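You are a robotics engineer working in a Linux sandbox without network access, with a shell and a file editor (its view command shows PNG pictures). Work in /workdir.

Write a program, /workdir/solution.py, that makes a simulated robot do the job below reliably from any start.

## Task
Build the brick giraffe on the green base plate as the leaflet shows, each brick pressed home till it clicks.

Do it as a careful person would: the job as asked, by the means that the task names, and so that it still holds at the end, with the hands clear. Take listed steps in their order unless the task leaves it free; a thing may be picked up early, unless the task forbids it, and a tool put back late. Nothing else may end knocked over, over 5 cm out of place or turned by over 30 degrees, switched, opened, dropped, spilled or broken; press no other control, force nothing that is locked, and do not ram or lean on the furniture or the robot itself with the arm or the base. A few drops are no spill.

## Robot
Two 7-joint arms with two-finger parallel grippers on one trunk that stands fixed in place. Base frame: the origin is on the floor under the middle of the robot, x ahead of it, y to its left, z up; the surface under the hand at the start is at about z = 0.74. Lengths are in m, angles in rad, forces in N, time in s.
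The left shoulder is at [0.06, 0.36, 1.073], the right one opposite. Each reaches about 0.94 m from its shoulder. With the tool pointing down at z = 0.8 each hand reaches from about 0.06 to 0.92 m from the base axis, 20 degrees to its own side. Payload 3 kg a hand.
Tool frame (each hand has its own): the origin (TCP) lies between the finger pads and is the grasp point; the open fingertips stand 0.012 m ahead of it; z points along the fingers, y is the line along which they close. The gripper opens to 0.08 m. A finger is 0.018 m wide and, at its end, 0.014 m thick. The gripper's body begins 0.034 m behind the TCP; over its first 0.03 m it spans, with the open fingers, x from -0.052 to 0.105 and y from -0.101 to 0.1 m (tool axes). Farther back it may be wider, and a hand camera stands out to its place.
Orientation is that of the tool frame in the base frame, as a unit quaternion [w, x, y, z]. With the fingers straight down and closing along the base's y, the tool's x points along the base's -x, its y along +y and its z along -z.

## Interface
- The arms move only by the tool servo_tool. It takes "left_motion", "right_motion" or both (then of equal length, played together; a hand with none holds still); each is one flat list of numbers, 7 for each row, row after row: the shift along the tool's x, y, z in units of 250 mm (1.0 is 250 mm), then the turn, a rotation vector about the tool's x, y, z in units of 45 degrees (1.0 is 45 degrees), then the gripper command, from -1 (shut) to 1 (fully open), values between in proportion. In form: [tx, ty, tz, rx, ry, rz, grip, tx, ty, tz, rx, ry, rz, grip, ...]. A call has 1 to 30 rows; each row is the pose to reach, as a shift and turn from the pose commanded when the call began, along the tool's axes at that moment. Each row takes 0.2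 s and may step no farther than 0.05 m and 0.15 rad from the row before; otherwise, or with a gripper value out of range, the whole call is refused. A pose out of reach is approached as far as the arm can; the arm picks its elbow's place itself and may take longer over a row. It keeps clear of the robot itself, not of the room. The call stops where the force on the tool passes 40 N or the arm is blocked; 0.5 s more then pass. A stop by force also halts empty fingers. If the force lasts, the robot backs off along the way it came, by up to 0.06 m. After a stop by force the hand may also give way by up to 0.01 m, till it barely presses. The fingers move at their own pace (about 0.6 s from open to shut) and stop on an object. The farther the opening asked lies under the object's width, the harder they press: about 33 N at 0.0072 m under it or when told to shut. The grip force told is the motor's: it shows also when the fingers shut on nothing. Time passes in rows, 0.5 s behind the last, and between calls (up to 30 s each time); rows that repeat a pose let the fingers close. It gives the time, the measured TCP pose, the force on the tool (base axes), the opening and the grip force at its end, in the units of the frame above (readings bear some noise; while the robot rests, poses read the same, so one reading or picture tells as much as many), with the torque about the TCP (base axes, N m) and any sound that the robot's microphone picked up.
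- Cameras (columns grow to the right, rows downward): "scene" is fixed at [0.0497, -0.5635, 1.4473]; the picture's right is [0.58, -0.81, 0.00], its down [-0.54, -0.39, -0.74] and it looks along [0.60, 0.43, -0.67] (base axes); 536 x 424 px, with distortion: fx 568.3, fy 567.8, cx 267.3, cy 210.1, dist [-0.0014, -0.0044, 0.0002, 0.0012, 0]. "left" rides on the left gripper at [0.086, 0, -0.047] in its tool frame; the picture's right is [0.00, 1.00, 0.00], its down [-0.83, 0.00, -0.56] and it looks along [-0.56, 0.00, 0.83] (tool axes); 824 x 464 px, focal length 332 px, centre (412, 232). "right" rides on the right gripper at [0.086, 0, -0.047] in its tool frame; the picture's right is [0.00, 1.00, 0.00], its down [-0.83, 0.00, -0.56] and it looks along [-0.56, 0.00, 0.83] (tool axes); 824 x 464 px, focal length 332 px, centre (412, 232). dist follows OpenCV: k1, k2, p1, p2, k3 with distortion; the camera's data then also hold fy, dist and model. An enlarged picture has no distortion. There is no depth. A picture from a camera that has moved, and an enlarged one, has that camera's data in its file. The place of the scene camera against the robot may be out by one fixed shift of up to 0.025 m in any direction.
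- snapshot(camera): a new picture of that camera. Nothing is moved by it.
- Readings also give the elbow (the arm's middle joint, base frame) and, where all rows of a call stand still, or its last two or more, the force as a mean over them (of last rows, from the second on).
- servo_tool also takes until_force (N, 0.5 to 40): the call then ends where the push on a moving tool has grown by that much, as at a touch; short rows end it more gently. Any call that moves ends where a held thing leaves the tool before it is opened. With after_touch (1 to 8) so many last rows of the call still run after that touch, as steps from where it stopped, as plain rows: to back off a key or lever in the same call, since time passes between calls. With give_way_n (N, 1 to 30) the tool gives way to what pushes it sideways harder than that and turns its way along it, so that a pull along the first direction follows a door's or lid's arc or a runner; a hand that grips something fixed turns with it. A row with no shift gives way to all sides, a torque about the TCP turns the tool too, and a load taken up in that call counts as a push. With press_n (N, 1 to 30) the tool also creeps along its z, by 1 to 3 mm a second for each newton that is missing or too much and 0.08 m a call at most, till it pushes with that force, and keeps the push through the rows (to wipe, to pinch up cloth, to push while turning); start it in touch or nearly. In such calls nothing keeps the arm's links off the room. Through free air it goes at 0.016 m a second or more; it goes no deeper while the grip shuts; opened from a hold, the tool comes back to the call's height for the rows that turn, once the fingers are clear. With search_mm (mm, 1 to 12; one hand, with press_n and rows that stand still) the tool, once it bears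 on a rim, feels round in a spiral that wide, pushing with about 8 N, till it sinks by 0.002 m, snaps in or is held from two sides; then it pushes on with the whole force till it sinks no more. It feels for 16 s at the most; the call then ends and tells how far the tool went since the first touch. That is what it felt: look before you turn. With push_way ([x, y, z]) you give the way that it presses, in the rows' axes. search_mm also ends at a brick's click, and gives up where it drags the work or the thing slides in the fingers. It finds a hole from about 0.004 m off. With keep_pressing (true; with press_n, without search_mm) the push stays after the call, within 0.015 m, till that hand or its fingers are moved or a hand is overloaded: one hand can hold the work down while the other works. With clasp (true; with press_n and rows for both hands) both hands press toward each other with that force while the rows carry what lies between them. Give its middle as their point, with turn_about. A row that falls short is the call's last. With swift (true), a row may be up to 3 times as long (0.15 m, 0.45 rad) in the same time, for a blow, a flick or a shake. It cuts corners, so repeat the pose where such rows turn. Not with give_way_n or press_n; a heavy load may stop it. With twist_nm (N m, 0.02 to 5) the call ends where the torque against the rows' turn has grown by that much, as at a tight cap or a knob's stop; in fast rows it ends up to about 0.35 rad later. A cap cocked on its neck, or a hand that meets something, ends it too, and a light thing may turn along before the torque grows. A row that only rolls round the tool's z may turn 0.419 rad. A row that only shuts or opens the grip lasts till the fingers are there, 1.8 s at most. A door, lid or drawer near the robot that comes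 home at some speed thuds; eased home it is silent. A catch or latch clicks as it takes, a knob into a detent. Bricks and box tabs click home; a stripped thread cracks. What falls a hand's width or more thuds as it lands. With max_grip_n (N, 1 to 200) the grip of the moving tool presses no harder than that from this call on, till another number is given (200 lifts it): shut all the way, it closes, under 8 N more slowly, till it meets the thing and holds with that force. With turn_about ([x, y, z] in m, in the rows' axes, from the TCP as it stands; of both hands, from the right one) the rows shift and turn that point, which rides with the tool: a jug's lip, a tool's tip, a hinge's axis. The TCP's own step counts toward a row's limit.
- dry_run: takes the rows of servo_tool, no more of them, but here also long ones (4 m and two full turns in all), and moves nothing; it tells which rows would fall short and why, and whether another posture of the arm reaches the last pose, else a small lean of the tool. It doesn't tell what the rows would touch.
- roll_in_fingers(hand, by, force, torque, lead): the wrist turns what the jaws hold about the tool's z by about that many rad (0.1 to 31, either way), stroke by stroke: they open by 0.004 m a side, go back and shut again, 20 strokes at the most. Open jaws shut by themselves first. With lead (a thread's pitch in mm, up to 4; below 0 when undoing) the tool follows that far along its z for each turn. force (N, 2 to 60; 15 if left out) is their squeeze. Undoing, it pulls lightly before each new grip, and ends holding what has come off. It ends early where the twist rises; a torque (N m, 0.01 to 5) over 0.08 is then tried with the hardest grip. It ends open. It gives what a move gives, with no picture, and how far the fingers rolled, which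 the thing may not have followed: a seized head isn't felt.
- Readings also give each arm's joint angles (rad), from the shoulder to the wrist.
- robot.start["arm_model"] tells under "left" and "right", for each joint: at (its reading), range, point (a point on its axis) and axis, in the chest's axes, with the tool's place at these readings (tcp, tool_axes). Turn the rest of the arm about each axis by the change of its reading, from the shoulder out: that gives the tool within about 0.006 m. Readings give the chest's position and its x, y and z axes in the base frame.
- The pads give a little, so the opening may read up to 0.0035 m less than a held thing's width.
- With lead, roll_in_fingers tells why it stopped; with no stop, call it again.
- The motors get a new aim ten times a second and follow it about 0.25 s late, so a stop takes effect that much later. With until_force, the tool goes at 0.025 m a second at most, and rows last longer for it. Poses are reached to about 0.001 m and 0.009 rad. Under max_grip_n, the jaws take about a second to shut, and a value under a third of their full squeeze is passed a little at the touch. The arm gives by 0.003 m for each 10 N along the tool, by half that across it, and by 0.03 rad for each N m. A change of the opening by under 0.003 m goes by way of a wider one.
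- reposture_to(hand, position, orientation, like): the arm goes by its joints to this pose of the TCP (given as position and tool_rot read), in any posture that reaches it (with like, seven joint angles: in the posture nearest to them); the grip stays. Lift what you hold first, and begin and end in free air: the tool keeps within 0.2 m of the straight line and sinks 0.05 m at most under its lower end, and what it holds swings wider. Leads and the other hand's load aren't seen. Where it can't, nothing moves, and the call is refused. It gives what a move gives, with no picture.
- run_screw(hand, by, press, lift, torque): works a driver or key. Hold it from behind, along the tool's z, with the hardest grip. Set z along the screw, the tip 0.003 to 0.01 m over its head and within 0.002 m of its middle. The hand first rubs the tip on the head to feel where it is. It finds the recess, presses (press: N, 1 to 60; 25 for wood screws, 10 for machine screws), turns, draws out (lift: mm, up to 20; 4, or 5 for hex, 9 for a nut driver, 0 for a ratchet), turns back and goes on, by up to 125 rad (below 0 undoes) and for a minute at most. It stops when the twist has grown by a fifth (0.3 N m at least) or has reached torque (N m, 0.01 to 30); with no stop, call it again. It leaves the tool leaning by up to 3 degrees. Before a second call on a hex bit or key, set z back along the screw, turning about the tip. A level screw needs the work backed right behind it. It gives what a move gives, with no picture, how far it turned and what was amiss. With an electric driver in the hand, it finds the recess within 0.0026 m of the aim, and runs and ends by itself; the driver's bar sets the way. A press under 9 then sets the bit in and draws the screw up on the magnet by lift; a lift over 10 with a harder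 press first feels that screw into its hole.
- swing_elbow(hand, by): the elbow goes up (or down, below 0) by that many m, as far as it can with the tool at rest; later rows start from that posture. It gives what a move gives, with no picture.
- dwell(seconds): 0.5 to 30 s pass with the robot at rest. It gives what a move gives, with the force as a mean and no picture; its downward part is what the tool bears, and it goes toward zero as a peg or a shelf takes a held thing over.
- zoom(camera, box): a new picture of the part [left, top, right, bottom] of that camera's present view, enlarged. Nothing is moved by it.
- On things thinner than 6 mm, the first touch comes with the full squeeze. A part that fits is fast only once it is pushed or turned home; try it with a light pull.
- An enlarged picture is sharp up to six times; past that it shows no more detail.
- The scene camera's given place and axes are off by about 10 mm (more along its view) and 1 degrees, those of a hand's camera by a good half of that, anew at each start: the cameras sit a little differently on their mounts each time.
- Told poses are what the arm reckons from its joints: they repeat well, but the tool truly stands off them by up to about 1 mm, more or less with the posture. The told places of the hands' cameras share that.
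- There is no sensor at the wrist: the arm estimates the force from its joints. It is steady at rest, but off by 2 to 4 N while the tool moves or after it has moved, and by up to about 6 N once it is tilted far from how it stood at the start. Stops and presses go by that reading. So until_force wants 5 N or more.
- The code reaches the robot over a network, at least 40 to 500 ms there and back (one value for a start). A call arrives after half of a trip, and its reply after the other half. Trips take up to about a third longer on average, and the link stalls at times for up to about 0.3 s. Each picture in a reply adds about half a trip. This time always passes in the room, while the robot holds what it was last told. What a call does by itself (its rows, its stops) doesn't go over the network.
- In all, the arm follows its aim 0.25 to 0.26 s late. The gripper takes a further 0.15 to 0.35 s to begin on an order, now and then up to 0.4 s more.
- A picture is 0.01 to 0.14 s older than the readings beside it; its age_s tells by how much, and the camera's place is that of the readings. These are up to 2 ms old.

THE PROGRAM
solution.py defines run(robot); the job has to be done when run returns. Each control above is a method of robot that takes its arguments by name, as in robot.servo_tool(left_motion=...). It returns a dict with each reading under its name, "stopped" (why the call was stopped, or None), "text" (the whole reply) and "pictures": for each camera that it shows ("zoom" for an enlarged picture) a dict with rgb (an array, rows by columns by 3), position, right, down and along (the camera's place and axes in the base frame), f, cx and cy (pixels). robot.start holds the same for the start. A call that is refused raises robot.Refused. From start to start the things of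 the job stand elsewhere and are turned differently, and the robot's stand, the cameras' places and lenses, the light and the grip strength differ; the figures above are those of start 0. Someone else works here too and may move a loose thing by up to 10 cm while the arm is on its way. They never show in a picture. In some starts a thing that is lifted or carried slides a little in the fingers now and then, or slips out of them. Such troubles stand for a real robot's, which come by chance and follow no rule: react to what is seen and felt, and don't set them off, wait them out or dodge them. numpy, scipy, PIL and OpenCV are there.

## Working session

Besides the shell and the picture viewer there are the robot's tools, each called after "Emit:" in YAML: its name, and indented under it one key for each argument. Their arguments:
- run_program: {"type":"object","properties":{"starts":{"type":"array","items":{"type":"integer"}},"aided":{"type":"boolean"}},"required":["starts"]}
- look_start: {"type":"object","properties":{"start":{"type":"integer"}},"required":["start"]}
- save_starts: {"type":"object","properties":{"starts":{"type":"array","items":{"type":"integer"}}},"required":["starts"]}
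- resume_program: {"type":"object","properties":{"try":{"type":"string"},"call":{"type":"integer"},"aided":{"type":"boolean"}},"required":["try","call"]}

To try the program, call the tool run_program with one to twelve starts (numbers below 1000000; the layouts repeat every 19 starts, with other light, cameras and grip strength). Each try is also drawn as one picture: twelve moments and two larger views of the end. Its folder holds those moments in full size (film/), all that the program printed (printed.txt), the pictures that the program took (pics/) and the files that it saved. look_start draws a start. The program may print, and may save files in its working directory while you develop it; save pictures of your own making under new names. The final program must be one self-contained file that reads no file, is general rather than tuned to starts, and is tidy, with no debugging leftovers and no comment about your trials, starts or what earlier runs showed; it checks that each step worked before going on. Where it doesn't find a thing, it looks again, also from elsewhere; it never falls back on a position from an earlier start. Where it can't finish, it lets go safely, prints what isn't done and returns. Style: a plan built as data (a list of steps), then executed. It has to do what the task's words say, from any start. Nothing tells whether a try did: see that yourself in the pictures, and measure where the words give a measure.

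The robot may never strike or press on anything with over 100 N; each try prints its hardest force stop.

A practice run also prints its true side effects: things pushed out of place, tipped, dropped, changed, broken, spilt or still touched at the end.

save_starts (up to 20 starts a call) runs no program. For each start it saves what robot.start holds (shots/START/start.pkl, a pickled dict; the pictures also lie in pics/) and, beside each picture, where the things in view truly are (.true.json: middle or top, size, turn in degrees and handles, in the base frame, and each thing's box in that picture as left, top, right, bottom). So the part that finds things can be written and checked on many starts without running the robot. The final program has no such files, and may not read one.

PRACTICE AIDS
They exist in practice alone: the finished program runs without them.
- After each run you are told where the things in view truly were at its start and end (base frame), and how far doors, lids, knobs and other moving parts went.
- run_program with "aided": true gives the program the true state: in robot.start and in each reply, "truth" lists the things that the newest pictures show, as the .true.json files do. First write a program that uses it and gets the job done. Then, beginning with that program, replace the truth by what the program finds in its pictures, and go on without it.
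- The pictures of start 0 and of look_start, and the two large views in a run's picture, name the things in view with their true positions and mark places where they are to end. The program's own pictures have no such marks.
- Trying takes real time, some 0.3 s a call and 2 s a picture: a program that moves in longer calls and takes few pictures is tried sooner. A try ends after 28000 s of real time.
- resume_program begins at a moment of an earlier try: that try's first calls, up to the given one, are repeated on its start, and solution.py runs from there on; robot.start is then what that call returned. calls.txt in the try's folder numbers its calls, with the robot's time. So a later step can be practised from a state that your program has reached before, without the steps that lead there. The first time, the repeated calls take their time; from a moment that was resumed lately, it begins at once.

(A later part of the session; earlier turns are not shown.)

```bash
cd /workdir; for n in 1 14 9; do echo "#### $n"; awk '/======== 16/{f=1} f' runs/010_start$n/trace.txt | cut -c1-210 | awk '{print} /did not get/{c++; if(c==1) exit}' | tail -42; done
```

```text
#### 1
  600.6     play r 8 {'until_force': 6} [ 522.4 -147.9  949. ] h-4.7 tilt0.5 err [ 0.4 -0.1  5.4] F [0.3 0.1 2.7] op 0.0307 g 41.6 STOP stopped in row 5 (right hand): the force on the tool changed by as muc 
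  600.6   -> lower rel [ 0.5 -0.1  3.4] r[-0.1 -0.2  0. ]
  600.6 press 
  603.0     play r 8 {'press_n': 20} [ 523.1 -146.8  945.7] h-4.6 tilt0.6 err [ 0.7  1.1 -3.3] F [-3.1 -2.1 21.6] op 0.0307 g 41.6  HEARD click
  603.0   -> press True rel [1.  1.  0.1] r[-0.1 -0.   0.1]
  605.4     play r 4  [ 521.5 -147.   983.5] h-4.6 tilt0.5 err [-1.6 -0.2 -7.2] F [-0.1  0.  -0.1] op 0.0438 g 0.1  
  605.4 carry_out ======== 17 yellow 2x3 slope
  605.4 pick right yellow 2x3 slope [ 647.5 -439.1  748.6] h-170.7 tilt0.0 grip [-8.   0.  18.5] h180.0 tilt0.0 open 0.045 cost 0.45
  609.5     play r 16  [ 655.1 -438.6  797.7] h9.2 tilt0.4 err [-0.3 -0.8  0.6] F [-0.2 -1.2  1.7] op 0.0458 g 0.1  
  609.5     look 52 right f=740
  609.5     locate pinpoint sup 0.82 seen 0.32 [-1.9 -0.9  0.4] r[-0.  -0.   0.1]
  612.5     play r 5 {'until_force': 9} [ 656.9 -436.6  767.7] h9.2 tilt0.3 err [-0.5 -0.   0.6] F [-0.2  0.4  2.2] op 0.0458 g 0.1  
  614.4     play r 1  [ 657.3 -437.   767.8] h9.2 tilt0.3 err [ 0.4 -0.4  0.1] F [-0.1  0.2  2. ] op 0.0307 g 41.3  
  620.5     play r 26  [ 520.3 -147.1 1006.1] h175.0 tilt0.4 err [-1.   0.1 -0.5] F [ 0.8 -0.7  2.2] op 0.0307 g 42.2  
  620.5 sight 
  620.5     look 53 right f=572
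  620.5     locate sight sup 0.74 seen 0.24 [0.8 0.4 1.3] r[-0.2 -0.8  0.2]
  620.5     locate sight sup 0.84 seen 0.47 [0.5 1.2 0.4] r[-0.   0.  -0.1]
  620.5   -> sight plate [ 505.7 -145.1  749.2] h-4.9 tilt0.0 grip [-8.3  0.  18. ] h179.6 tilt0.6
  620.5 lower 
  623.7     play r 5 {'until_force': 9} [ 521.9 -147.   972.3] h175.0 tilt0.7 err [ 0.6 -0.5 -0.6] F [0.5 0.2 2.8] op 0.0307 g 42.0  
  624.9     play r 2  [ 520.6 -146.1  973.3] h174.6 tilt0.8 err [-0.7  0.4  0.4] F [0.5 0.1 1.7] op 0.0307 g 42.0  
  626.1     play r 2  [ 521.2 -146.8  973.2] h174.6 tilt0.5 err [-0.1 -0.3  0.3] F [ 0.1 -0.1  1.7] op 0.0307 g 41.6  
  627.3     play r 2  [ 522.4 -146.4  973. ] h174.6 tilt0.5 err [1.1 0.1 0.1] F [-0.1 -0.6  1.5] op 0.0307 g 41.9  
  629.0     play r 8 {'until_force': 6} [ 521.8 -146.6  969.4] h174.7 tilt0.8 err [ 0.5 -0.1  5.5] F [-0.1 -0.6  2.8] op 0.0307 g 41.9 STOP stopped in row 5 (right hand): the force on the tool changed by as muc
  629.0   -> lower rel [ 0.4 -0.   3.5] r[0.2 0.1 0. ]
  629.0 press 
  631.4     play r 8 {'press_n': 20} [ 522.7 -145.9  966.4] h174.6 tilt0.5 err [ 0.9  0.7 -3. ] F [-0.6 -1.7 18.9] op 0.0307 g 41.7  
  633.8     play r 8 {'press_n': 30} [ 523.1 -145.9  966.1] h174.6 tilt0.4 err [ 0.4  0.  -0.3] F [-2.9 -1.8 29. ] op 0.0307 g 42.0  
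  633.8   -> press False rel [1.8 0.7 0.3] r[ 0.1 -0.2 -0.1]
  635.6     play r 5  [ 521.9 -147.   985.3] h174.6 tilt0.7 err [ -1.2  -1.1 -10.8] F [ 0.4 -0.7 -0.6] op 0.0307 g 42.0  HEARD click
  636.8     play r 2  [ 521.4 -145.9 1005.3] h175.2 tilt0.6 err [ 0.1  0.6 -0.6] F [ 0.9 -0.7 -1.4] op 0.0307 g 41.6  
  636.8 sight 
  636.8     look 54 right f=567
  636.8     locate sight sup 0.69 seen 0.26 [-0. -0.  0.] r[-0.1  0.2 -0. ]
  636.8     locate sight sup 0.69 seen 0.26 [ 7.5 -0.1  1.9] r[ -0.2 -22.7  -0.1]
  636.8     locate sight sup 0.11 seen 0.47 [0.4 1.6 1.1] r[-0.   0.   0.2]
  636.8 PRINT   trouble: the model is not where it was
  636.8 recover 
  636.8 lay_down [ 474.1 -389.   748.6] h-123.5 tilt0.0
  640.1     play r 20  [ 506.4 -246.7  967.8] h123.3 tilt2.1 err [ 27.7 135.2 186.3] F [-0.5  0.8  2.4] op 0.031 g 41.6 STOP stopped in row 8 (right hand): the force on the tool passed its limit  HEARD pop, pop
  640.1 PRINT   trouble: the right hand did not get where it was sent
#### 14
  634.4     look 61 right f=715
  634.4     locate pinpoint sup 0.81 seen 0.30 [ 0.2 -0.1 -0.5] r[ 0.  -0.   0.2]
  637.0     play r 5 {'until_force': 9} [ 597.6 -219.9  767.1] h75.9 tilt0.2 err [-0.4 -0.   0.1] F [-1.   0.   0.2] op 0.0457 g 0.0  
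  638.8     play r 1  [ 597.6 -220.   767.2] h75.9 tilt0.2 err [ 0.  -0.1  0.1] F [-1.2  0.4 -0.2] op 0.0309 g 31.4  
  638.8 lay_down [ 620.7 -169.   748.5] h124.8 tilt0.0
  642.4     play r 15  [ 627.3 -179.1  782.1] h124.8 tilt0.3 err [ 0.1 -0.  -0.1] F [0.2 2.  0. ] op 0.0309 g 30.9  
  644.6     play r 7 {'until_force': 6} [ 627.3 -179.2  766.9] h124.8 tilt0.3 err [ 0.1 -0.1  2.7] F [-1.1  1.8  0.9] op 0.0309 g 31.4 STOP stopped in row 7 (right hand): the force on the tool changed by as muc
  646.5     play r 4  [ 627.  -179.5  812. ] h124.8 tilt0.3 err [-0.3 -0.3  0.1] F [ 0.5  1.6 -1.2] op 0.0439 g 0.0  
  646.5 pick right yellow 2x3 slope [ 620.7 -169.1  748.5] h124.8 tilt0.0 grip [-8.   0.  18.5] h-0.0 tilt0.0 open 0.045 cost 0.22
  648.1     play r 2  [ 625.2 -175.5  797.2] h124.7 tilt0.2 err [-0.1  0.2  0.2] F [-0.2  1.4  0.1] op 0.045 g 0.1  
  648.1     look 62 right f=695
  648.1     locate pinpoint sup 0.82 seen 0.31 [ 0.6  0.5 -0.1] r[ 0.  -0.  -0.3]
  650.8     play r 5 {'until_force': 9} [ 624.5 -175.3  766.4] h124.8 tilt0.3 err [ 0.   0.3 -0.6] F [-0.3  1.7  0.4] op 0.045 g 0.1  
  652.5     play r 1  [ 624.5 -175.3  766.3] h124.8 tilt0.3 err [ 0.   0.  -0.1] F [-0.5  1.8  0.2] op 0.031 g 31.2  
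  655.8     play r 13  [ 531.6  -53.5 1004.4] h86.8 tilt0.3 err [0.6 1.2 0.1] F [-0.8  1.  -1.2] op 0.0309 g 30.8  
  655.8 sight 
  655.8     look 63 right f=606
  655.8     locate sight sup 0.85 seen 0.24 [-0.2 -0.   0.2] r[ 0.3  0.  -0.4]
  655.8     locate sight sup 0.78 seen 0.56 [ 0.5 -0.7  0.3] r[ 0.  -0.  -0.2]
  655.8   -> sight plate [530.6 -70.4 748.2] h86.3 tilt0.0 grip [-7.6 -0.1 17.6] h0.7 tilt0.4
  655.8 lower 
  658.6     play r 5 {'until_force': 9} [532.1 -53.7 971.4] h86.7 tilt0.4 err [0.3 0.3 0. ] F [-0.5  1.6  0.4] op 0.0309 g 31.2  
  659.6     play r 2  [532.2 -54.  971.6] h86.7 tilt0.7 err [0.4 0.  0.2] F [ 0.2  1.7 -0.2] op 0.0309 g 31.4  
  660.7     play r 2  [531.  -54.7 971.1] h87.2 tilt0.4 err [-0.8 -0.7 -0.3] F [ 0.1  1.9 -0.6] op 0.0309 g 31.0  
  661.8     play r 2  [532.1 -54.3 971.2] h86.7 tilt0.7 err [ 0.3 -0.3 -0.2] F [-0.2  1.5 -0.8] op 0.0309 g 31.0  
  663.7     play r 7 {'until_force': 6} [532.3 -53.5 967.5] h86.8 tilt0.6 err [0.5 0.5 5.1] F [-0.6  2.7 -0.8] op 0.0309 g 30.8 STOP stopped in row 6 (right hand): the force on the tool changed by as muc 
  663.7   -> lower rel [ 0.6 -0.5  3.2] r[ 0.  -0.2 -0.2]
  663.7 press 
  665.9     play r 8 {'press_n': 20} [532.9 -52.9 964.7] h86.8 tilt0.7 err [ 0.6  0.6 -2.8] F [-2.   0.9 20. ] op 0.0309 g 31.1  
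  668.2     play r 8 {'press_n': 30} [532.9 -52.6 964.3] h86.8 tilt0.5 err [ 0.   0.3 -0.4] F [-2.7 -0.5 29.3] op 0.031 g 31.1  
  668.2   -> press False rel [ 1.4 -1.1 -0.1] r[-0.2  0.1 -0.2]
  669.9     play r 5  [532.3 -54.3 980.9] h86.8 tilt0.5 err [ -0.6  -1.7 -13.4] F [-0.5  1.5 -3. ] op 0.031 g 31.1  
  670.9     play r 2  [ 531.5  -53.4 1004.4] h87.4 tilt0.3 err [-0.3  0.6  0. ] F [ 0.5  1.4 -3.3] op 0.031 g 30.9  
  670.9 sight 
  670.9     look 64 right f=606
  670.9     locate sight sup 0.83 seen 0.24 [-0.   0.1  0. ] r[0.3 0.1 0.2]
  670.9     locate sight sup 0.35 seen 0.55 [-0.5  1.3  2.6] r[0.  0.  0.2]
  670.9 PRINT   trouble: the model is not where it was
  670.9 recover 
  670.9 lay_down [ 519.5 -324.6  748.5] h64.1 tilt0.0
  673.2     play r 13  [ 530.7 -177.6  963.7] h76.3 tilt2.0 err [ 14.4 153.9 182.7] F [0.  2.1 2. ] op 0.0312 g 31.3 STOP stopped in row 6 (right hand): the force on the tool passed its limit  HEARD click, pop,
  673.2 PRINT   trouble: the right hand did not get where it was sent
#### 9
  793.4     play r 2  [560.9 -29.1 952.7] h91.1 tilt0.8 err [-0.3 -1.4  0.1] F [-1.5  1.9  0.4] op 0.0307 g 45.1  
  795.3     play r 8 {'until_force': 6} [561.7 -27.8 948.8] h91.1 tilt0.2 err [ 0.5 -0.1  5.2] F [-1.4  1.9  1.2] op 0.0307 g 45.4 STOP stopped in row 7 (right hand): the force on the tool changed by as muc 
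  795.3   -> lower rel [-0.1 -0.5  3.2] r[ 0.3  0.1 -0. ]
  795.3 press 
  797.4     play r 8 {'press_n': 20} [562.2 -27.2 945.3] h91.1 tilt0.2 err [ 0.5  0.6 -3.5] F [-3.6 -0.6 18.6] op 0.0307 g 45.1  HEARD click
  797.4   -> press True rel [ 0.5 -1.  -0.3] r[ 0.1  0.1 -0. ]
  799.6     play r 4  [561.  -27.9 980.1] h91.1 tilt0.1 err [ -1.2  -0.7 -10.2] F [-0.4  1.6 -1.1] op 0.0439 g 0.0  
  799.6 carry_out ======== 17 yellow 2x3 slope
  799.6 pick right yellow 2x3 slope [ 576.6 -370.4  748.6] h48.5 tilt0.0 grip [-8.   0.  18.5] h-0.0 tilt0.0 open 0.045 cost 0.41
  803.4     play r 16  [ 572.1 -375.9  796.7] h48.8 tilt0.4 err [ 0.8  0.5 -0.4] F [-0.9  0.1  1.2] op 0.0459 g 0.1  
  803.4     look 84 right f=761
  803.4     locate pinpoint sup 0.85 seen 0.32 [1.2 0.9 0.6] r[ 0.  -0.  -0.2]
  805.8     play r 5 {'until_force': 9} [ 571.  -374.4  767.4] h48.3 tilt0.3 err [-0.8  0.   0.3] F [-0.4  0.6  1.3] op 0.0459 g 0.0  
  807.5     play r 1  [ 571.  -374.3  767.2] h48.3 tilt0.3 err [ 0.   0.1 -0.2] F [0.4 0.  0.3] op 0.0307 g 44.9  
  811.1     play r 15  [ 560.7  -29.  1007.6] h90.9 tilt0.5 err [0.2 0.  1.2] F [-0.6 -0.1 -0.2] op 0.0307 g 44.4  
  811.1 sight 
  811.1     look 85 right f=688
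  811.1     locate sight sup 0.82 seen 0.24 [-0.7  0.7  0.9] r[ 0.  -0.  -0.1]
  811.1     locate sight sup 0.82 seen 0.54 [ 0.4 -0.6 -0. ] r[ 0.  0. -0.]
  811.1   -> sight plate [562.  -44.1 749.2] h91.0 tilt0.0 grip [-7.7 -0.  17.6] h-0.0 tilt0.4
  811.1 lower 
  813.7     play r 5 {'until_force': 9} [562.2 -28.3 971.7] h90.8 tilt0.3 err [ 0.4 -0.4 -0.7] F [1.1 0.4 0.8] op 0.0307 g 44.8  
  814.7     play r 2  [561.8 -27.5 972.7] h91.3 tilt0.3 err [0.  0.4 0.3] F [1.4 0.2 0.1] op 0.0307 g 45.5  
  815.6     play r 2  [562.3 -28.5 972.5] h90.8 tilt0.3 err [ 0.5 -0.6  0.1] F [ 0.9  0.5 -0.1] op 0.0307 g 45.3  
  816.6     play r 2  [561.7 -27.5 972.5] h90.8 tilt0.3 err [-0.1  0.4  0.1] F [ 1.2 -0.1  0.2] op 0.0307 g 45.1  
  818.4     play r 8 {'until_force': 6} [561.9 -27.4 968.6] h91.1 tilt0.7 err [0.1 0.5 5.2] F [ 0.3 -0.3  1.3] op 0.0307 g 44.9 STOP stopped in row 6 (right hand): the force on the tool changed by as muc 
  818.4   -> lower rel [ 0.4 -0.2  3.2] r[-0.3  0.2  0.1]
  818.4 press 
  820.6     play r 8 {'press_n': 20} [562.6 -26.3 965.7] h91.1 tilt0.8 err [ 0.7  1.1 -2.9] F [-1.6 -3.1 20.5] op 0.0307 g 45.6  
  822.7     play r 8 {'press_n': 30} [562.9 -26.2 965.5] h91.1 tilt0.9 err [ 0.3  0.1 -0.2] F [-3.4 -3.1 30.4] op 0.0307 g 45.3  
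  822.7   -> press False rel [ 1.5 -1.3  0. ] r[-0.4  0.4  0.1]
  824.3     play r 5  [561.5 -27.7 980.5] h91.2 tilt0.6 err [ -1.4  -1.5 -15. ] F [ 0.5  0.4 -2.1] op 0.0307 g 44.7  
  825.2     play r 2  [ 561.5  -27.9 1006. ] h91.1 tilt0.1 err [-0.3 -0.   0.6] F [-0.7  1.4  0.1] op 0.0307 g 45.2  
  825.2 sight 
  825.2     look 86 right f=683
  825.2     locate sight sup 0.83 seen 0.24 [ 0. -0.  0.] r[-0. -0. -0.]
  825.2     locate sight sup 0.38 seen 0.53 [0.3 1.  1.4] r[ 0.  -0.  -0.1]
  825.2 PRINT   trouble: the model is not where it was
  825.2 recover 
  825.2 lay_down [ 516.5 -301.7  748.6] h67.4 tilt0.0
  827.2     play r 13  [ 544.7 -156.7  965.9] h80.0 tilt2.0 err [ 31.2 152.1 184.7] F [ 1.8 -0.4  2.5] op 0.0307 g 44.8 STOP stopped in row 6 (right hand): the force on the tool passed its limit  HEARD click, p
  827.2 PRINT   trouble: the right hand did not get where it was sent
```

```bash
cd /workdir; for n in 0 7 11; do echo "#### $n"; awk '/======== 17/{f=1} /======== 18/{f=0} f' runs/010_start$n/trace.txt | grep -E "press|lower rel|-> sight" | cut -c1-190 | head -12; done; echo; for n in 0 1 3 7 9 11 14; do echo "#### $n"; awk '/========/{s=$4" "$6" "$7} /press_n/{print s, $0}' runs/010_start$n/trace.txt | grep -v "'press_n': 20}.*HEARD click" | cut -c1-190 | head; done
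```

```text
#### 0
  663.6   -> sight plate [ 624.8 -160.1  748.9] h-79.2 tilt0.0 grip [-7.5 -0.  18.9] h-180.0 tilt0.5
  672.4   -> lower rel [ 0.2 -0.   3.2] r[-0.   0.   0.3]
  672.4 press 
  674.8     play r 8 {'press_n': 20} [ 629.5 -176.1  966.3] h101.1 tilt0.6 err [ 1.6  0.4 -3.3] F [-5.5 -0.1 19. ] op 0.0309 g 32.9  HEARD click
  674.8   -> press True rel [ 0.1  1.7 -0.1] r[ 0.3 -0.1  0.3]
#### 7
  699.8   -> sight plate [611.6 -97.8 748.3] h-89.1 tilt0.0 grip [-9.9 -0.1 25. ] h0.3 tilt6.5
  704.1   -> lower rel [0.8 0.3 3.6] r[ 0.  -0.1 -0.2]
  704.1 press 
  706.3     play l 8 {'press_n': 20} [ 612.5 -112.6  972.2] h-88.9 tilt7.0 err [ 0.4  0.1 -3.3] F [-2.6  0.2 19.5] op 0.0309 g 20.3  
  708.4     play l 8 {'press_n': 30} [ 612.9 -112.9  968.1] h-88.8 tilt7.2 err [ 0.4 -0.3 -4.1] F [-3.   1.5 28. ] op 0.0309 g 21.2  HEARD click
  708.4   -> press True rel [ 1.3  1.4 -3.7] r[ 0.5 -0.7  0. ]
#### 11
  787.3   -> sight plate [ 445.5 -181.4  749.4] h-168.2 tilt0.0 grip [-8.2  0.2 18.2] h179.9 tilt0.3
  794.6   -> lower rel [-0.2 -0.   3.2] r[ 0.   0.2 -0.1]
  794.6 press 
  797.1     play l 8 {'press_n': 20} [ 430.2 -186.5  966.2] h11.6 tilt0.5 err [ 0.  -1.8 -3.3] F [-3.   2.8 20.1] op 0.0307 g 40.8  
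  799.7     play l 8 {'press_n': 30} [ 430.9 -187.3  966. ] h11.6 tilt0.8 err [ 0.7 -0.8 -0.2] F [-4.2  3.4 30.4] op 0.0307 g 40.4  
  799.7   -> press False rel [-0.4  2.7 -0.3] r[ 0.3  0.4 -0.1]

#### 0
1 2x2    157.6     play r 8 {'press_n': 20} [ 623.1 -170.5  777.5] h100.1 tilt0.0 err [ 0.5  0.3 -0.1] F [-4.9 -1.6 21.2] op 0.0309 g 32.7  
1 2x2    160.0     play r 8 {'press_n': 30} [ 623.2 -170.1  777.3] h100.2 tilt0.2 err [ 0.1  0.4 -0.2] F [-7.8 -3.5 30.1] op 0.0309 g 33.1  
7 2x6    317.9     play l 8 {'press_n': 20} [ 616.9 -139.7  835.6] h-80.0 tilt0.8 err [ 0.2 -0.9 -0.5] F [-5.9  5.7 19.7] op 0.0308 g 31.4  
7 2x6    320.3     play l 8 {'press_n': 30} [ 617.5 -139.7  832.7] h-80.0 tilt1.0 err [ 0.6  0.  -2.9] F [-8.   7.6 28.6] op 0.0308 g 32.3  HEARD click
10 2x2 slope   456.4     play l 8 {'press_n': 20} [ 615.1 -112.8  850.7] h-79.7 tilt1.5 err [ 0.5 -0.6 -3. ] F [-4.4  4.2 21.2] op 0.0309 g 33.0  
10 2x2 slope   458.8     play l 8 {'press_n': 30} [ 615.5 -112.9  850.2] h-79.7 tilt1.8 err [ 0.4 -0.1 -0.5] F [-7.8  6.7 29.9] op 0.0309 g 32.6  HEARD click
18 horn    704.5     play l 8 {'press_n': 20} [ 619.4 -168.   989.3] h-83.1 tilt1.5 err [ 0.1 -0.6  0. ] F [-3.2  3.3 19.6] op 0.015 g 33.2  
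18 horn    706.9     play l 8 {'press_n': 30} [ 620.  -168.7  987.7] h-83.1 tilt1.8 err [ 0.6 -0.7 -1.6] F [-4.   3.4 30. ] op 0.015 g 32.7  
18 horn    721.2     play l 8 {'press_n': 20} [ 620.3 -169.2  988. ] h-89.1 tilt0.5 err [-0.2 -0.9 -0.3] F [-2.4  1.7 20. ] op 0.015 g 33.1  
18 horn    723.5     play l 8 {'press_n': 30} [ 620.6 -169.5  987.8] h-89.1 tilt0.6 err [ 0.3 -0.3 -0.2] F [-2.8  3.7 29.8] op 0.015 g 32.7  
#### 1
6 2x2    256.2     play r 8 {'press_n': 20} [ 518.9 -144.2  815.8] h-4.8 tilt0.6 err [ 0.3  0.2 -0.2] F [-5.1 -2.9 19.3] op 0.0307 g 41.8  
6 2x2    258.6     play r 8 {'press_n': 30} [ 519.1 -144.1  815.7] h-4.7 tilt0.7 err [ 0.2  0.1 -0.1] F [-8.6 -4.6 30.1] op 0.0307 g 42.1  
7 2x6    300.7     play l 8 {'press_n': 20} [ 487.8 -143.6  833.8] h175.9 tilt0.5 err [ 0.1 -0.2 -0.8] F [-3.1  6.5 19.3] op 0.0307 g 41.6  
7 2x6    303.1     play l 8 {'press_n': 30} [ 487.9 -143.9  831.2] h175.9 tilt0.5 err [ 0.1 -0.3 -2.6] F [-2.8  7.7 29.3] op 0.0307 g 41.6  HEARD click
9 2x2    355.6     play r 8 {'press_n': 20} [ 487.2 -142.7  854.4] h-4.2 tilt0.4 err [ 0.3  0.2 -0.2] F [-4.6 -3.  22.5] op 0.0307 g 42.3  
9 2x2    358.0     play r 8 {'press_n': 30} [ 487.4 -142.6  854.4] h-4.2 tilt0.4 err [0.2 0.1 0. ] F [-6.5 -3.9 28.2] op 0.0307 g 41.9  
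17 2x3 slope   631.4     play r 8 {'press_n': 20} [ 522.7 -145.9  966.4] h174.6 tilt0.5 err [ 0.9  0.7 -3. ] F [-0.6 -1.7 18.9] op 0.0307 g 41.7  
17 2x3 slope   633.8     play r 8 {'press_n': 30} [ 523.1 -145.9  966.1] h174.6 tilt0.4 err [ 0.4  0.  -0.3] F [-2.9 -1.8 29. ] op 0.0307 g 42.0  
#### 3
7 2x6    253.3     play l 8 {'press_n': 20} [603.6 -66.1 834.4] h-131.2 tilt0.1 err [ 0.4 -0.4 -0.5] F [-6.5  3.3 21. ] op 0.0308 g 45.1  
7 2x6    255.5     play l 8 {'press_n': 30} [604.1 -66.  831.6] h-131.1 tilt0.1 err [ 0.5  0.1 -2.8] F [-8.8  4.  29.9] op 0.0308 g 45.8  HEARD click
#### 7
7 2x6    332.3     play l 8 {'press_n': 20} [608.3 -80.5 834.6] h-89.7 tilt0.4 err [ 0.6  0.  -1. ] F [-6.   5.2 20.2] op 0.0309 g 21.3  
7 2x6    334.4     play l 8 {'press_n': 30} [608.6 -80.6 831.7] h-89.5 tilt0.5 err [ 0.3 -0.1 -2.9] F [-8.6  7.2 30.3] op 0.0309 g 21.3  HEARD click
9 2x2    384.6     play r 8 {'press_n': 20} [610.1 -80.2 854.3] h90.6 tilt0.4 err [ 0.6  0.3 -0.1] F [-2.6  0.2 17.4] op 0.0311 g 20.7  
9 2x2    386.8     play r 8 {'press_n': 30} [610.5 -79.7 853.8] h90.8 tilt0.6 err [ 0.4  0.5 -0.5] F [-7.4 -2.9 28.4] op 0.0311 g 21.0  
17 2x3 slope   706.3     play l 8 {'press_n': 20} [ 612.5 -112.6  972.2] h-88.9 tilt7.0 err [ 0.4  0.1 -3.3] F [-2.6  0.2 19.5] op 0.0309 g 20.3  
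17 2x3 slope   708.4     play l 8 {'press_n': 30} [ 612.9 -112.9  968.1] h-88.8 tilt7.2 err [ 0.4 -0.3 -4.1] F [-3.   1.5 28. ] op 0.0309 g 21.2  HEARD click
18 horn    730.0     play l 8 {'press_n': 20} [ 605.2 -105.3  987.9] h-83.8 tilt1.0 err [ 0.8  0.3 -1.1] F [-3.3  4.7 20.7] op 0.0151 g 20.5  
18 horn    732.2     play l 8 {'press_n': 30} [ 605.1 -105.5  983.1] h-83.8 tilt0.8 err [-0.1 -0.2 -4.8] F [-4.3  1.  29.7] op 0.0151 g 21.1  HEARD click
#### 9
5 2x2    205.4     play r 8 {'press_n': 20} [560.1 -93.1 816.3] h1.3 tilt0.6 err [ 1.   0.  -0.2] F [-3.  -1.4 18.2] op 0.0307 g 44.3  
5 2x2    207.6     play r 8 {'press_n': 30} [560.3 -93.  816.2] h1.3 tilt0.7 err [ 0.2  0.1 -0.1] F [-6.2 -3.5 29.7] op 0.0307 g 44.8  
6 2x2    244.5     play l 8 {'press_n': 20} [558.6 -31.2 816.6] h2.6 tilt0.6 err [ 0.2 -0.3 -0.2] F [-3.1  3.3 20.4] op 0.0307 g 44.9  
6 2x2    246.7     play l 8 {'press_n': 30} [558.8 -31.4 816.6] h2.5 tilt0.6 err [ 0.2 -0.2  0. ] F [-4.6  6.9 30. ] op 0.0307 g 45.1  
9 2x2    326.1     play l 8 {'press_n': 20} [559.5 -64.1 854.9] h-87.7 tilt0.4 err [ 0.3 -0.2 -0.1] F [-1.5  2.  19.5] op 0.0307 g 44.6  
9 2x2    328.3     play l 8 {'press_n': 30} [559.6 -64.3 854.8] h-87.7 tilt0.4 err [ 0.1 -0.2 -0.1] F [-2.7  5.  29.6] op 0.0307 g 44.8  
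10 2x2 slope   364.1     play l 8 {'press_n': 20} [560.  -91.8 855. ] h-88.5 tilt0.3 err [ 0.1 -0.2 -0.2] F [-1.8  2.7 20.8] op 0.0307 g 44.4  
10 2x2 slope   366.3     play l 8 {'press_n': 30} [560.2 -92.1 855. ] h-88.5 tilt0.2 err [ 0.2 -0.3  0. ] F [-3.7  5.  29.7] op 0.0307 g 45.5  
17 2x3 slope   820.6     play r 8 {'press_n': 20} [562.6 -26.3 965.7] h91.1 tilt0.8 err [ 0.7  1.1 -2.9] F [-1.6 -3.1 20.5] op 0.0307 g 45.6  
17 2x3 slope   822.7     play r 8 {'press_n': 30} [562.9 -26.2 965.5] h91.1 tilt0.9 err [ 0.3  0.1 -0.2] F [-3.4 -3.1 30.4] op 0.0307 g 45.3  
#### 11
7 2x6    361.8     play l 8 {'press_n': 20} [ 458.2 -173.5  832.1] h-167.8 tilt0.5 err [ 0.1 -0.1 -2.1] F [-4.   4.  15.6] op 0.0307 g 40.9  
7 2x6    364.4     play l 8 {'press_n': 30} [ 458.5 -173.9  831. ] h-167.8 tilt0.3 err [ 0.3 -0.4 -1.1] F [-4.8  6.4 30.5] op 0.0307 g 41.5  HEARD click
12 2x2 slope   515.9     play l 8 {'press_n': 20} [ 456.6 -175.   869.5] h12.5 tilt0.5 err [ 0.  -0.7 -3.6] F [-2.4  5.8 20.9] op 0.0307 g 41.0  
12 2x2 slope   518.5     play l 8 {'press_n': 30} [ 456.8 -175.4  869.2] h12.5 tilt0.4 err [ 0.2 -0.4 -0.3] F [-4.5  8.9 30.9] op 0.0307 g 41.1  HEARD click
14 2x2    695.9     play l 8 {'press_n': 20} [ 429.8 -185.4  911.7] h-78.3 tilt0.3 err [ 0.1 -0.8 -0.1] F [-1.8  4.9 19.6] op 0.0307 g 41.0  
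14 2x2    698.5     play l 8 {'press_n': 30} [ 429.7 -186.1  911.4] h-78.3 tilt0.0 err [-0.1 -0.7 -0.3] F [-1.9  5.7 31.7] op 0.0307 g 40.9  
17 2x3 slope   797.1     play l 8 {'press_n': 20} [ 430.2 -186.5  966.2] h11.6 tilt0.5 err [ 0.  -1.8 -3.3] F [-3.   2.8 20.1] op 0.0307 g 40.8  
17 2x3 slope   799.7     play l 8 {'press_n': 30} [ 430.9 -187.3  966. ] h11.6 tilt0.8 err [ 0.7 -0.8 -0.2] F [-4.2  3.4 30.4] op 0.0307 g 40.4  
#### 14
0 2x2    181.1     play r 8 {'press_n': 20} [ 524.7 -118.2  777. ] h-2.5 tilt0.7 err [ 0.4  0.1 -0.1] F [-6.1 -1.5 18.1] op 0.031 g 30.7  
0 2x2    183.4     play r 8 {'press_n': 30} [ 524.8 -118.1  777. ] h-2.5 tilt0.9 err [0.1 0.1 0. ] F [-10.6  -2.8  31.8] op 0.031 g 30.8  
7 2x6    375.8     play l 8 {'press_n': 20} [528.4 -86.7 833.9] h-92.3 tilt0.4 err [ 0.6 -0.3 -0.7] F [-5.7  5.3 21.4] op 0.0309 g 31.4  
7 2x6    378.1     play l 8 {'press_n': 30} [528.7 -86.8 831.1] h-92.3 tilt0.6 err [ 0.3 -0.1 -2.8] F [-5.   6.8 29.3] op 0.0309 g 31.0  HEARD click
17 2x3 slope   665.9     play r 8 {'press_n': 20} [532.9 -52.9 964.7] h86.8 tilt0.7 err [ 0.6  0.6 -2.8] F [-2.   0.9 20. ] op 0.0309 g 31.1  
17 2x3 slope   668.2     play r 8 {'press_n': 30} [532.9 -52.6 964.3] h86.8 tilt0.5 err [ 0.   0.3 -0.4] F [-2.7 -0.5 29.3] op 0.031 g 31.1  
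```

```bash
cd /workdir; for n in 0 1 7 9 14; do echo "#### $n"; awk '/========/{s=$4" "$6" "$7} /-> lower/{l=$0} /-> press/{print s, substr(l,index(l,"rel")), "|", substr($0,index($0,"press"))}' runs/010_start$n/trace.txt | cut -c1-190 | sed 's/  */ /g' | tail -14; done
```

```text
#### 0
7 2x6 rel [0. 0.4 2.9] r[ 0.1 -0.1 -0.4] | press True rel [ 1.1 1.2 -0.5] r[ 0.4 -0.3 -0.4]
8 2x2 rel [0.4 0.2 2.3] r[-0.1 0.2 -0. ] | press True rel [ 1. 0.5 -1. ] r[0. 0.1 0.1]
9 2x2 rel [ 0.1 -0. 2.7] r[ 0.1 -0.1 -0.2] | press True rel [-0.1 0.1 -0.3] r[-0. -0.1 0.1]
10 2x2 slope rel [ 0.2 -0.3 2.5] r[-0.3 0.2 -0.2] | press True rel [-0.8 -1. -1.1] r[-0.1 0.6 -0.1]
11 2x2 rel [-0.2 0. 2.8] r[-0.2 0.1 -0.2] | press True rel [ 0.2 0.5 -0.5] r[-0.2 0. -0.2]
12 2x2 slope rel [-0.5 -0.1 2.8] r[0.1 0. 0.2] | press True rel [-1. -0.5 -0.5] r[0.1 0.2 0.2]
13 2x2 rel [0.3 0. 3.5] r[-0.1 -0.1 -0.1] | press True rel [0.5 0.6 0. ] r[-0.1 -0.1 -0.1]
14 2x2 rel [0.8 0.3 3.6] r[0. 0.1 0.1] | press True rel [0.9 0.5 0.7] r[ 0.1 -0.2 0.1]
15 2x2 rel [0. 0. 2.9] r[ 0. -0. -0.1] | press True rel [ 0.5 0.5 -0.1] r[ 0.2 -0.2 -0.1]
16 2x3 rel [-0.4 0.4 3.5] r[-0.2 0.2 -0. ] | press True rel [0.1 0.5 0.2] r[ 0.4 -0.3 0. ]
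17 2x3 slope rel [ 0.2 -0. 3.2] r[-0. 0. 0.3] | press True rel [ 0.1 1.7 -0.1] r[ 0.3 -0.1 0.3]
18 horn rel [-0.4 -0. 2.6] r[ 0. -0. -0.1] | press False rel [1.2 0.6 1.1] r[ 0.7 -0.7 0.5]
18 horn rel [-0. 0.7 3.6] r[ 0.3 -0.2 0.3] | press False rel [1.4 0.6 3.1] r[ 0.5 -0.9 0.3]
18 horn rel [0.3 0.9 3. ] r[ 0. -0. 0.1] | press True rel [-2.1 1.3 2.9] r[ 0.8 -0.9 -0.1]
#### 1
6 2x2 rel [-0.2 0.4 4.2] r[0. 0.1 0.2] | press False rel [0.3 0.5 3.9] r[-0.5 0.1 0.2]
6 2x2 rel [0.7 0. 2.9] r[-0.3 -0.1 0.1] | press True rel [0.7 0. 0.1] r[-0. -0.1 0.2]
7 2x6 rel [ 0.2 -0.4 3.5] r[-0.1 -0.2 0.2] | press True rel [ 0.4 -0.8 0.1] r[ 0.1 -0.2 0.2]
8 2x2 rel [ 0.3 -0.4 4.2] r[ 0. -0.3 0.1] | press True rel [ 0.5 -0.8 0.3] r[ 0. -0.3 0. ]
9 2x2 rel [-0.3 0.3 3.4] r[0.1 0.1 0.1] | press False rel [0.3 0.6 3.2] r[ 0.1 -0.2 0.3]
9 2x2 rel [ 0.4 -0.3 2.7] r[0.1 0.1 0.1] | press True rel [ 0.5 -0.2 -0.3] r[0.1 0.1 0.1]
10 2x2 slope rel [-0.1 0.1 4.2] r[-0.4 0. 0.3] | press True rel [-0.2 -0. -0. ] r[-0.1 -0.2 0.2]
11 2x2 rel [ 0.3 -0.8 3.4] r[0.1 0. 0. ] | press True rel [ 0.4 -1.1 0.3] r[ 0. -0. 0.]
12 2x2 slope rel [ 0.2 -0.2 3.3] r[-0.2 0.1 -0.3] | press True rel [0. 0.1 0.1] r[-0.2 0.2 -0.4]
13 2x2 rel [ 0.1 -0. 3.3] r[-0. -0.2 -0.2] | press True rel [ 0.5 -0.6 0.2] r[-0.3 0. -0.2]
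14 2x2 rel [-0.2 -0.4 3.2] r[-0.2 0. 0.1] | press True rel [-0. -0.9 -0.4] r[0.1 0.1 0.1]
15 2x2 rel [ 0.2 -0.2 3. ] r[-0.1 0.2 -0.3] | press True rel [ 0.4 -0.5 -0.1] r[-0. 0. -0.2]
16 2x3 rel [ 0.5 -0.1 3.4] r[-0.1 -0.2 0. ] | press True rel [1. 1. 0.1] r[-0.1 -0. 0.1]
17 2x3 slope rel [ 0.4 -0. 3.5] r[0.2 0.1 0. ] | press False rel [1.8 0.7 0.3] r[ 0.1 -0.2 -0.1]
#### 7
7 2x6 rel [-0.2 0.4 3.7] r[-0. 0. -0.2] | press True rel [-0. 1.4 -0.2] r[ 0.2 -0.2 -0.1]
8 2x2 rel [ 0.2 -0. 2.7] r[0.1 0.3 0.1] | press True rel [ 0.6 0.2 -0.4] r[ 0.3 -0.3 0. ]
9 2x2 rel [-0.7 -0.3 4. ] r[-0. -0.1 0.1] | press False rel [-1.4 0.9 3.4] r[ 0.5 -0.1 0.1]
9 2x2 rel [0.2 0.2 3.3] r[-0.1 0.1 -0.1] | press True rel [-0.3 0.6 -0.5] r[-0. 0.1 -0.1]
10 2x2 slope rel [-0.3 -0.5 3.2] r[-0. -0.4 0. ] | press True rel [-0.3 -0.3 -0.3] r[ 0.1 -0.3 0. ]
11 2x2 rel [0.2 0.3 2.8] r[ 0.2 -0. 0.1] | press True rel [ 0.4 0.7 -0.2] r[ 0.2 -0. 0.2]
12 2x2 slope rel [-0. 0. 2.9] r[ 0.1 -0.1 0. ] | press True rel [-0.1 -0.2 -0.2] r[ 0.1 -0.1 0. ]
13 2x2 rel [-0. -0.2 2.6] r[0.2 0.3 0. ] | press True rel [ 0.5 0.1 -0.8] r[0.1 0. 0.2]
14 2x2 rel [ 0.3 -0.1 2.4] r[ 0.1 -0. -0.1] | press True rel [ 0.6 0.2 -0.5] r[0.2 0.1 0.2]
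15 2x2 rel [0.4 0.2 2.7] r[-0. -0.2 0.1] | press True rel [ 0.4 0.2 -0.3] r[-0.1 0. -0.1]
16 2x3 rel [0.4 0.3 2.9] r[-0.3 -0.1 0. ] | press True rel [-0.2 0.6 0.1] r[-0.2 -0.2 0. ]
17 2x3 slope rel [0.8 0.3 3.6] r[ 0. -0.1 -0.2] | press True rel [ 1.3 1.4 -3.7] r[ 0.5 -0.7 0. ]
18 horn rel [0.5 0.1 3.3] r[ 0.1 -0. -0.2] | press True rel [ 0.5 0.9 -2.6] r[ 0.3 -0.3 0.2]
19 horn rel [0. 0.3 3.4] r[ 0. -0.2 -0.1] | press True rel [ 0.6 1.3 -1.9] r[ 0.7 -0.8 -0.2]
#### 9
6 2x2 rel [-0.1 -0.5 2.7] r[ 0.1 -0.3 0.3] | press True rel [-0.4 -0.6 -0.2] r[ 0.1 -0.3 0.2]
7 2x6 rel [-0.6 -0.2 2.8] r[-0.2 0. -0.2] | press True rel [-0.8 -0.5 -0.2] r[-0.2 0. -0.2]
8 2x2 rel [-1. -0.6 3.6] r[-0.3 -0.2 0.2] | press True rel [-1. -0.4 -0.6] r[-0.3 -0.1 0.2]
9 2x2 rel [-0.6 0.4 4.2] r[-0.1 -0. 0.2] | press False rel [-1.1 0.1 4. ] r[ 0.1 -0. 0.2]
9 2x2 rel [0.4 0.2 2.8] r[-0.2 -0.1 -0. ] | press True rel [ 0.2 -0.2 -0.2] r[-0.1 0.1 -0.2]
10 2x2 slope rel [ 0.4 -0.5 4.4] r[-0.1 -0.1 0.1] | press False rel [ 0.8 -0.2 4.2] r[-0. 0.3 0.1]
10 2x2 slope rel [-0.1 0.4 4.1] r[ 0. -0.1 -0.2] | press True rel [ 0.3 0.7 -0.1] r[-0.1 0.4 0. ]
11 2x2 rel [-0.2 -0.1 2.7] r[-0.2 0.1 0. ] | press True rel [-0.1 -0.2 -0.1] r[-0.2 -0.1 0. ]
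12 2x2 slope rel [ 0.1 -0. 3.1] r[-0.4 0.1 -0.1] | press True rel [ 0.4 0.6 -0.4] r[0.1 0. 0.3]
13 2x2 rel [-0.8 -0.7 3.2] r[ 0.2 -0.2 -0.3] | press True rel [-0.7 -0.8 -0.1] r[ 0. -0.2 -0.3]
14 2x2 rel [0.2 0.3 4.4] r[-0.2 -0. -0.5] | press True rel [ 0.8 -0.8 0.4] r[ 0.1 0.1 -0.4]
15 2x2 rel [ 0.2 -0.3 2.9] r[-0.2 -0. -0.1] | press True rel [ 0.6 -0.5 0.1] r[-0.3 0.1 -0.3]
16 2x3 rel [-0.1 -0.5 3.2] r[ 0.3 0.1 -0. ] | press True rel [ 0.5 -1. -0.3] r[ 0.1 0.1 -0. ]
17 2x3 slope rel [ 0.4 -0.2 3.2] r[-0.3 0.2 0.1] | press False rel [ 1.5 -1.3 0. ] r[-0.4 0.4 0.1]
#### 14
4 2x2 rel [-0.4 -0.1 3. ] r[-0.1 0.2 0.1] | press True rel [-0. -0.6 -0.2] r[-0.1 0.2 0.1]
5 2x2 rel [-0.6 -0.3 2.9] r[-0.1 0. -0.2] | press True rel [-0.3 -0.4 -0. ] r[-0.1 0. -0.2]
6 2x2 rel [-0.3 -0.2 3. ] r[ 0. -0.2 0.2] | press True rel [-0.2 -0.6 -0.1] r[ 0. -0.2 0. ]
7 2x6 rel [ 0.1 -0.1 3.2] r[-0.1 0.1 -0.4] | press True rel [-0.4 -1.1 -0.3] r[-0.2 0.3 -0.1]
8 2x2 rel [-0.1 0.1 2.8] r[-0.1 0. 0.2] | press True rel [-0. -0.4 -0.6] r[0.1 0. 0.2]
9 2x2 rel [0.3 0.2 2.7] r[ 0.1 -0.2 -0.1] | press True rel [ 0. -0.1 -0.4] r[ 0.2 -0.1 -0.2]
10 2x2 slope rel [-0. -0.2 2.7] r[-0.2 -0.1 -0.2] | press True rel [ 0.4 0.5 -0.5] r[-0.2 -0.3 -0.1]
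11 2x2 rel [-0.2 0.6 4.2] r[ 0.2 -0.3 0.2] | press True rel [ 0.1 -0.1 -0. ] r[ 0.3 -0.2 0.2]
12 2x2 slope rel [-0.1 -0.9 3.8] r[ 0.1 0.1 -0.2] | press True rel [-0.4 0.1 -0.5] r[-0. -0. -0.2]
13 2x2 rel [-0.2 -0.3 3.3] r[-0. 0. 0.1] | press True rel [-0.4 -0.6 -0.2] r[-0. -0.1 0.1]
14 2x2 rel [-0.5 -0.5 2.9] r[-0. 0. -0.2] | press True rel [-0.6 -0.7 -0.3] r[-0.2 -0.1 -0. ]
15 2x2 rel [ 0. -0.5 2.5] r[-0.1 -0.1 0.1] | press True rel [-0. -0.6 -0.3] r[-0.1 -0.1 0.1]
16 2x3 rel [ 0. -0.1 3.3] r[ 0.2 -0.1 -0.1] | press True rel [ 0.5 -0.5 0.5] r[ 0.1 -0.2 -0.1]
17 2x3 slope rel [ 0.6 -0.5 3.2] r[ 0. -0.2 -0.2] | press False rel [ 1.4 -1.1 -0.1] r[-0.2 0.1 -0.2]
```

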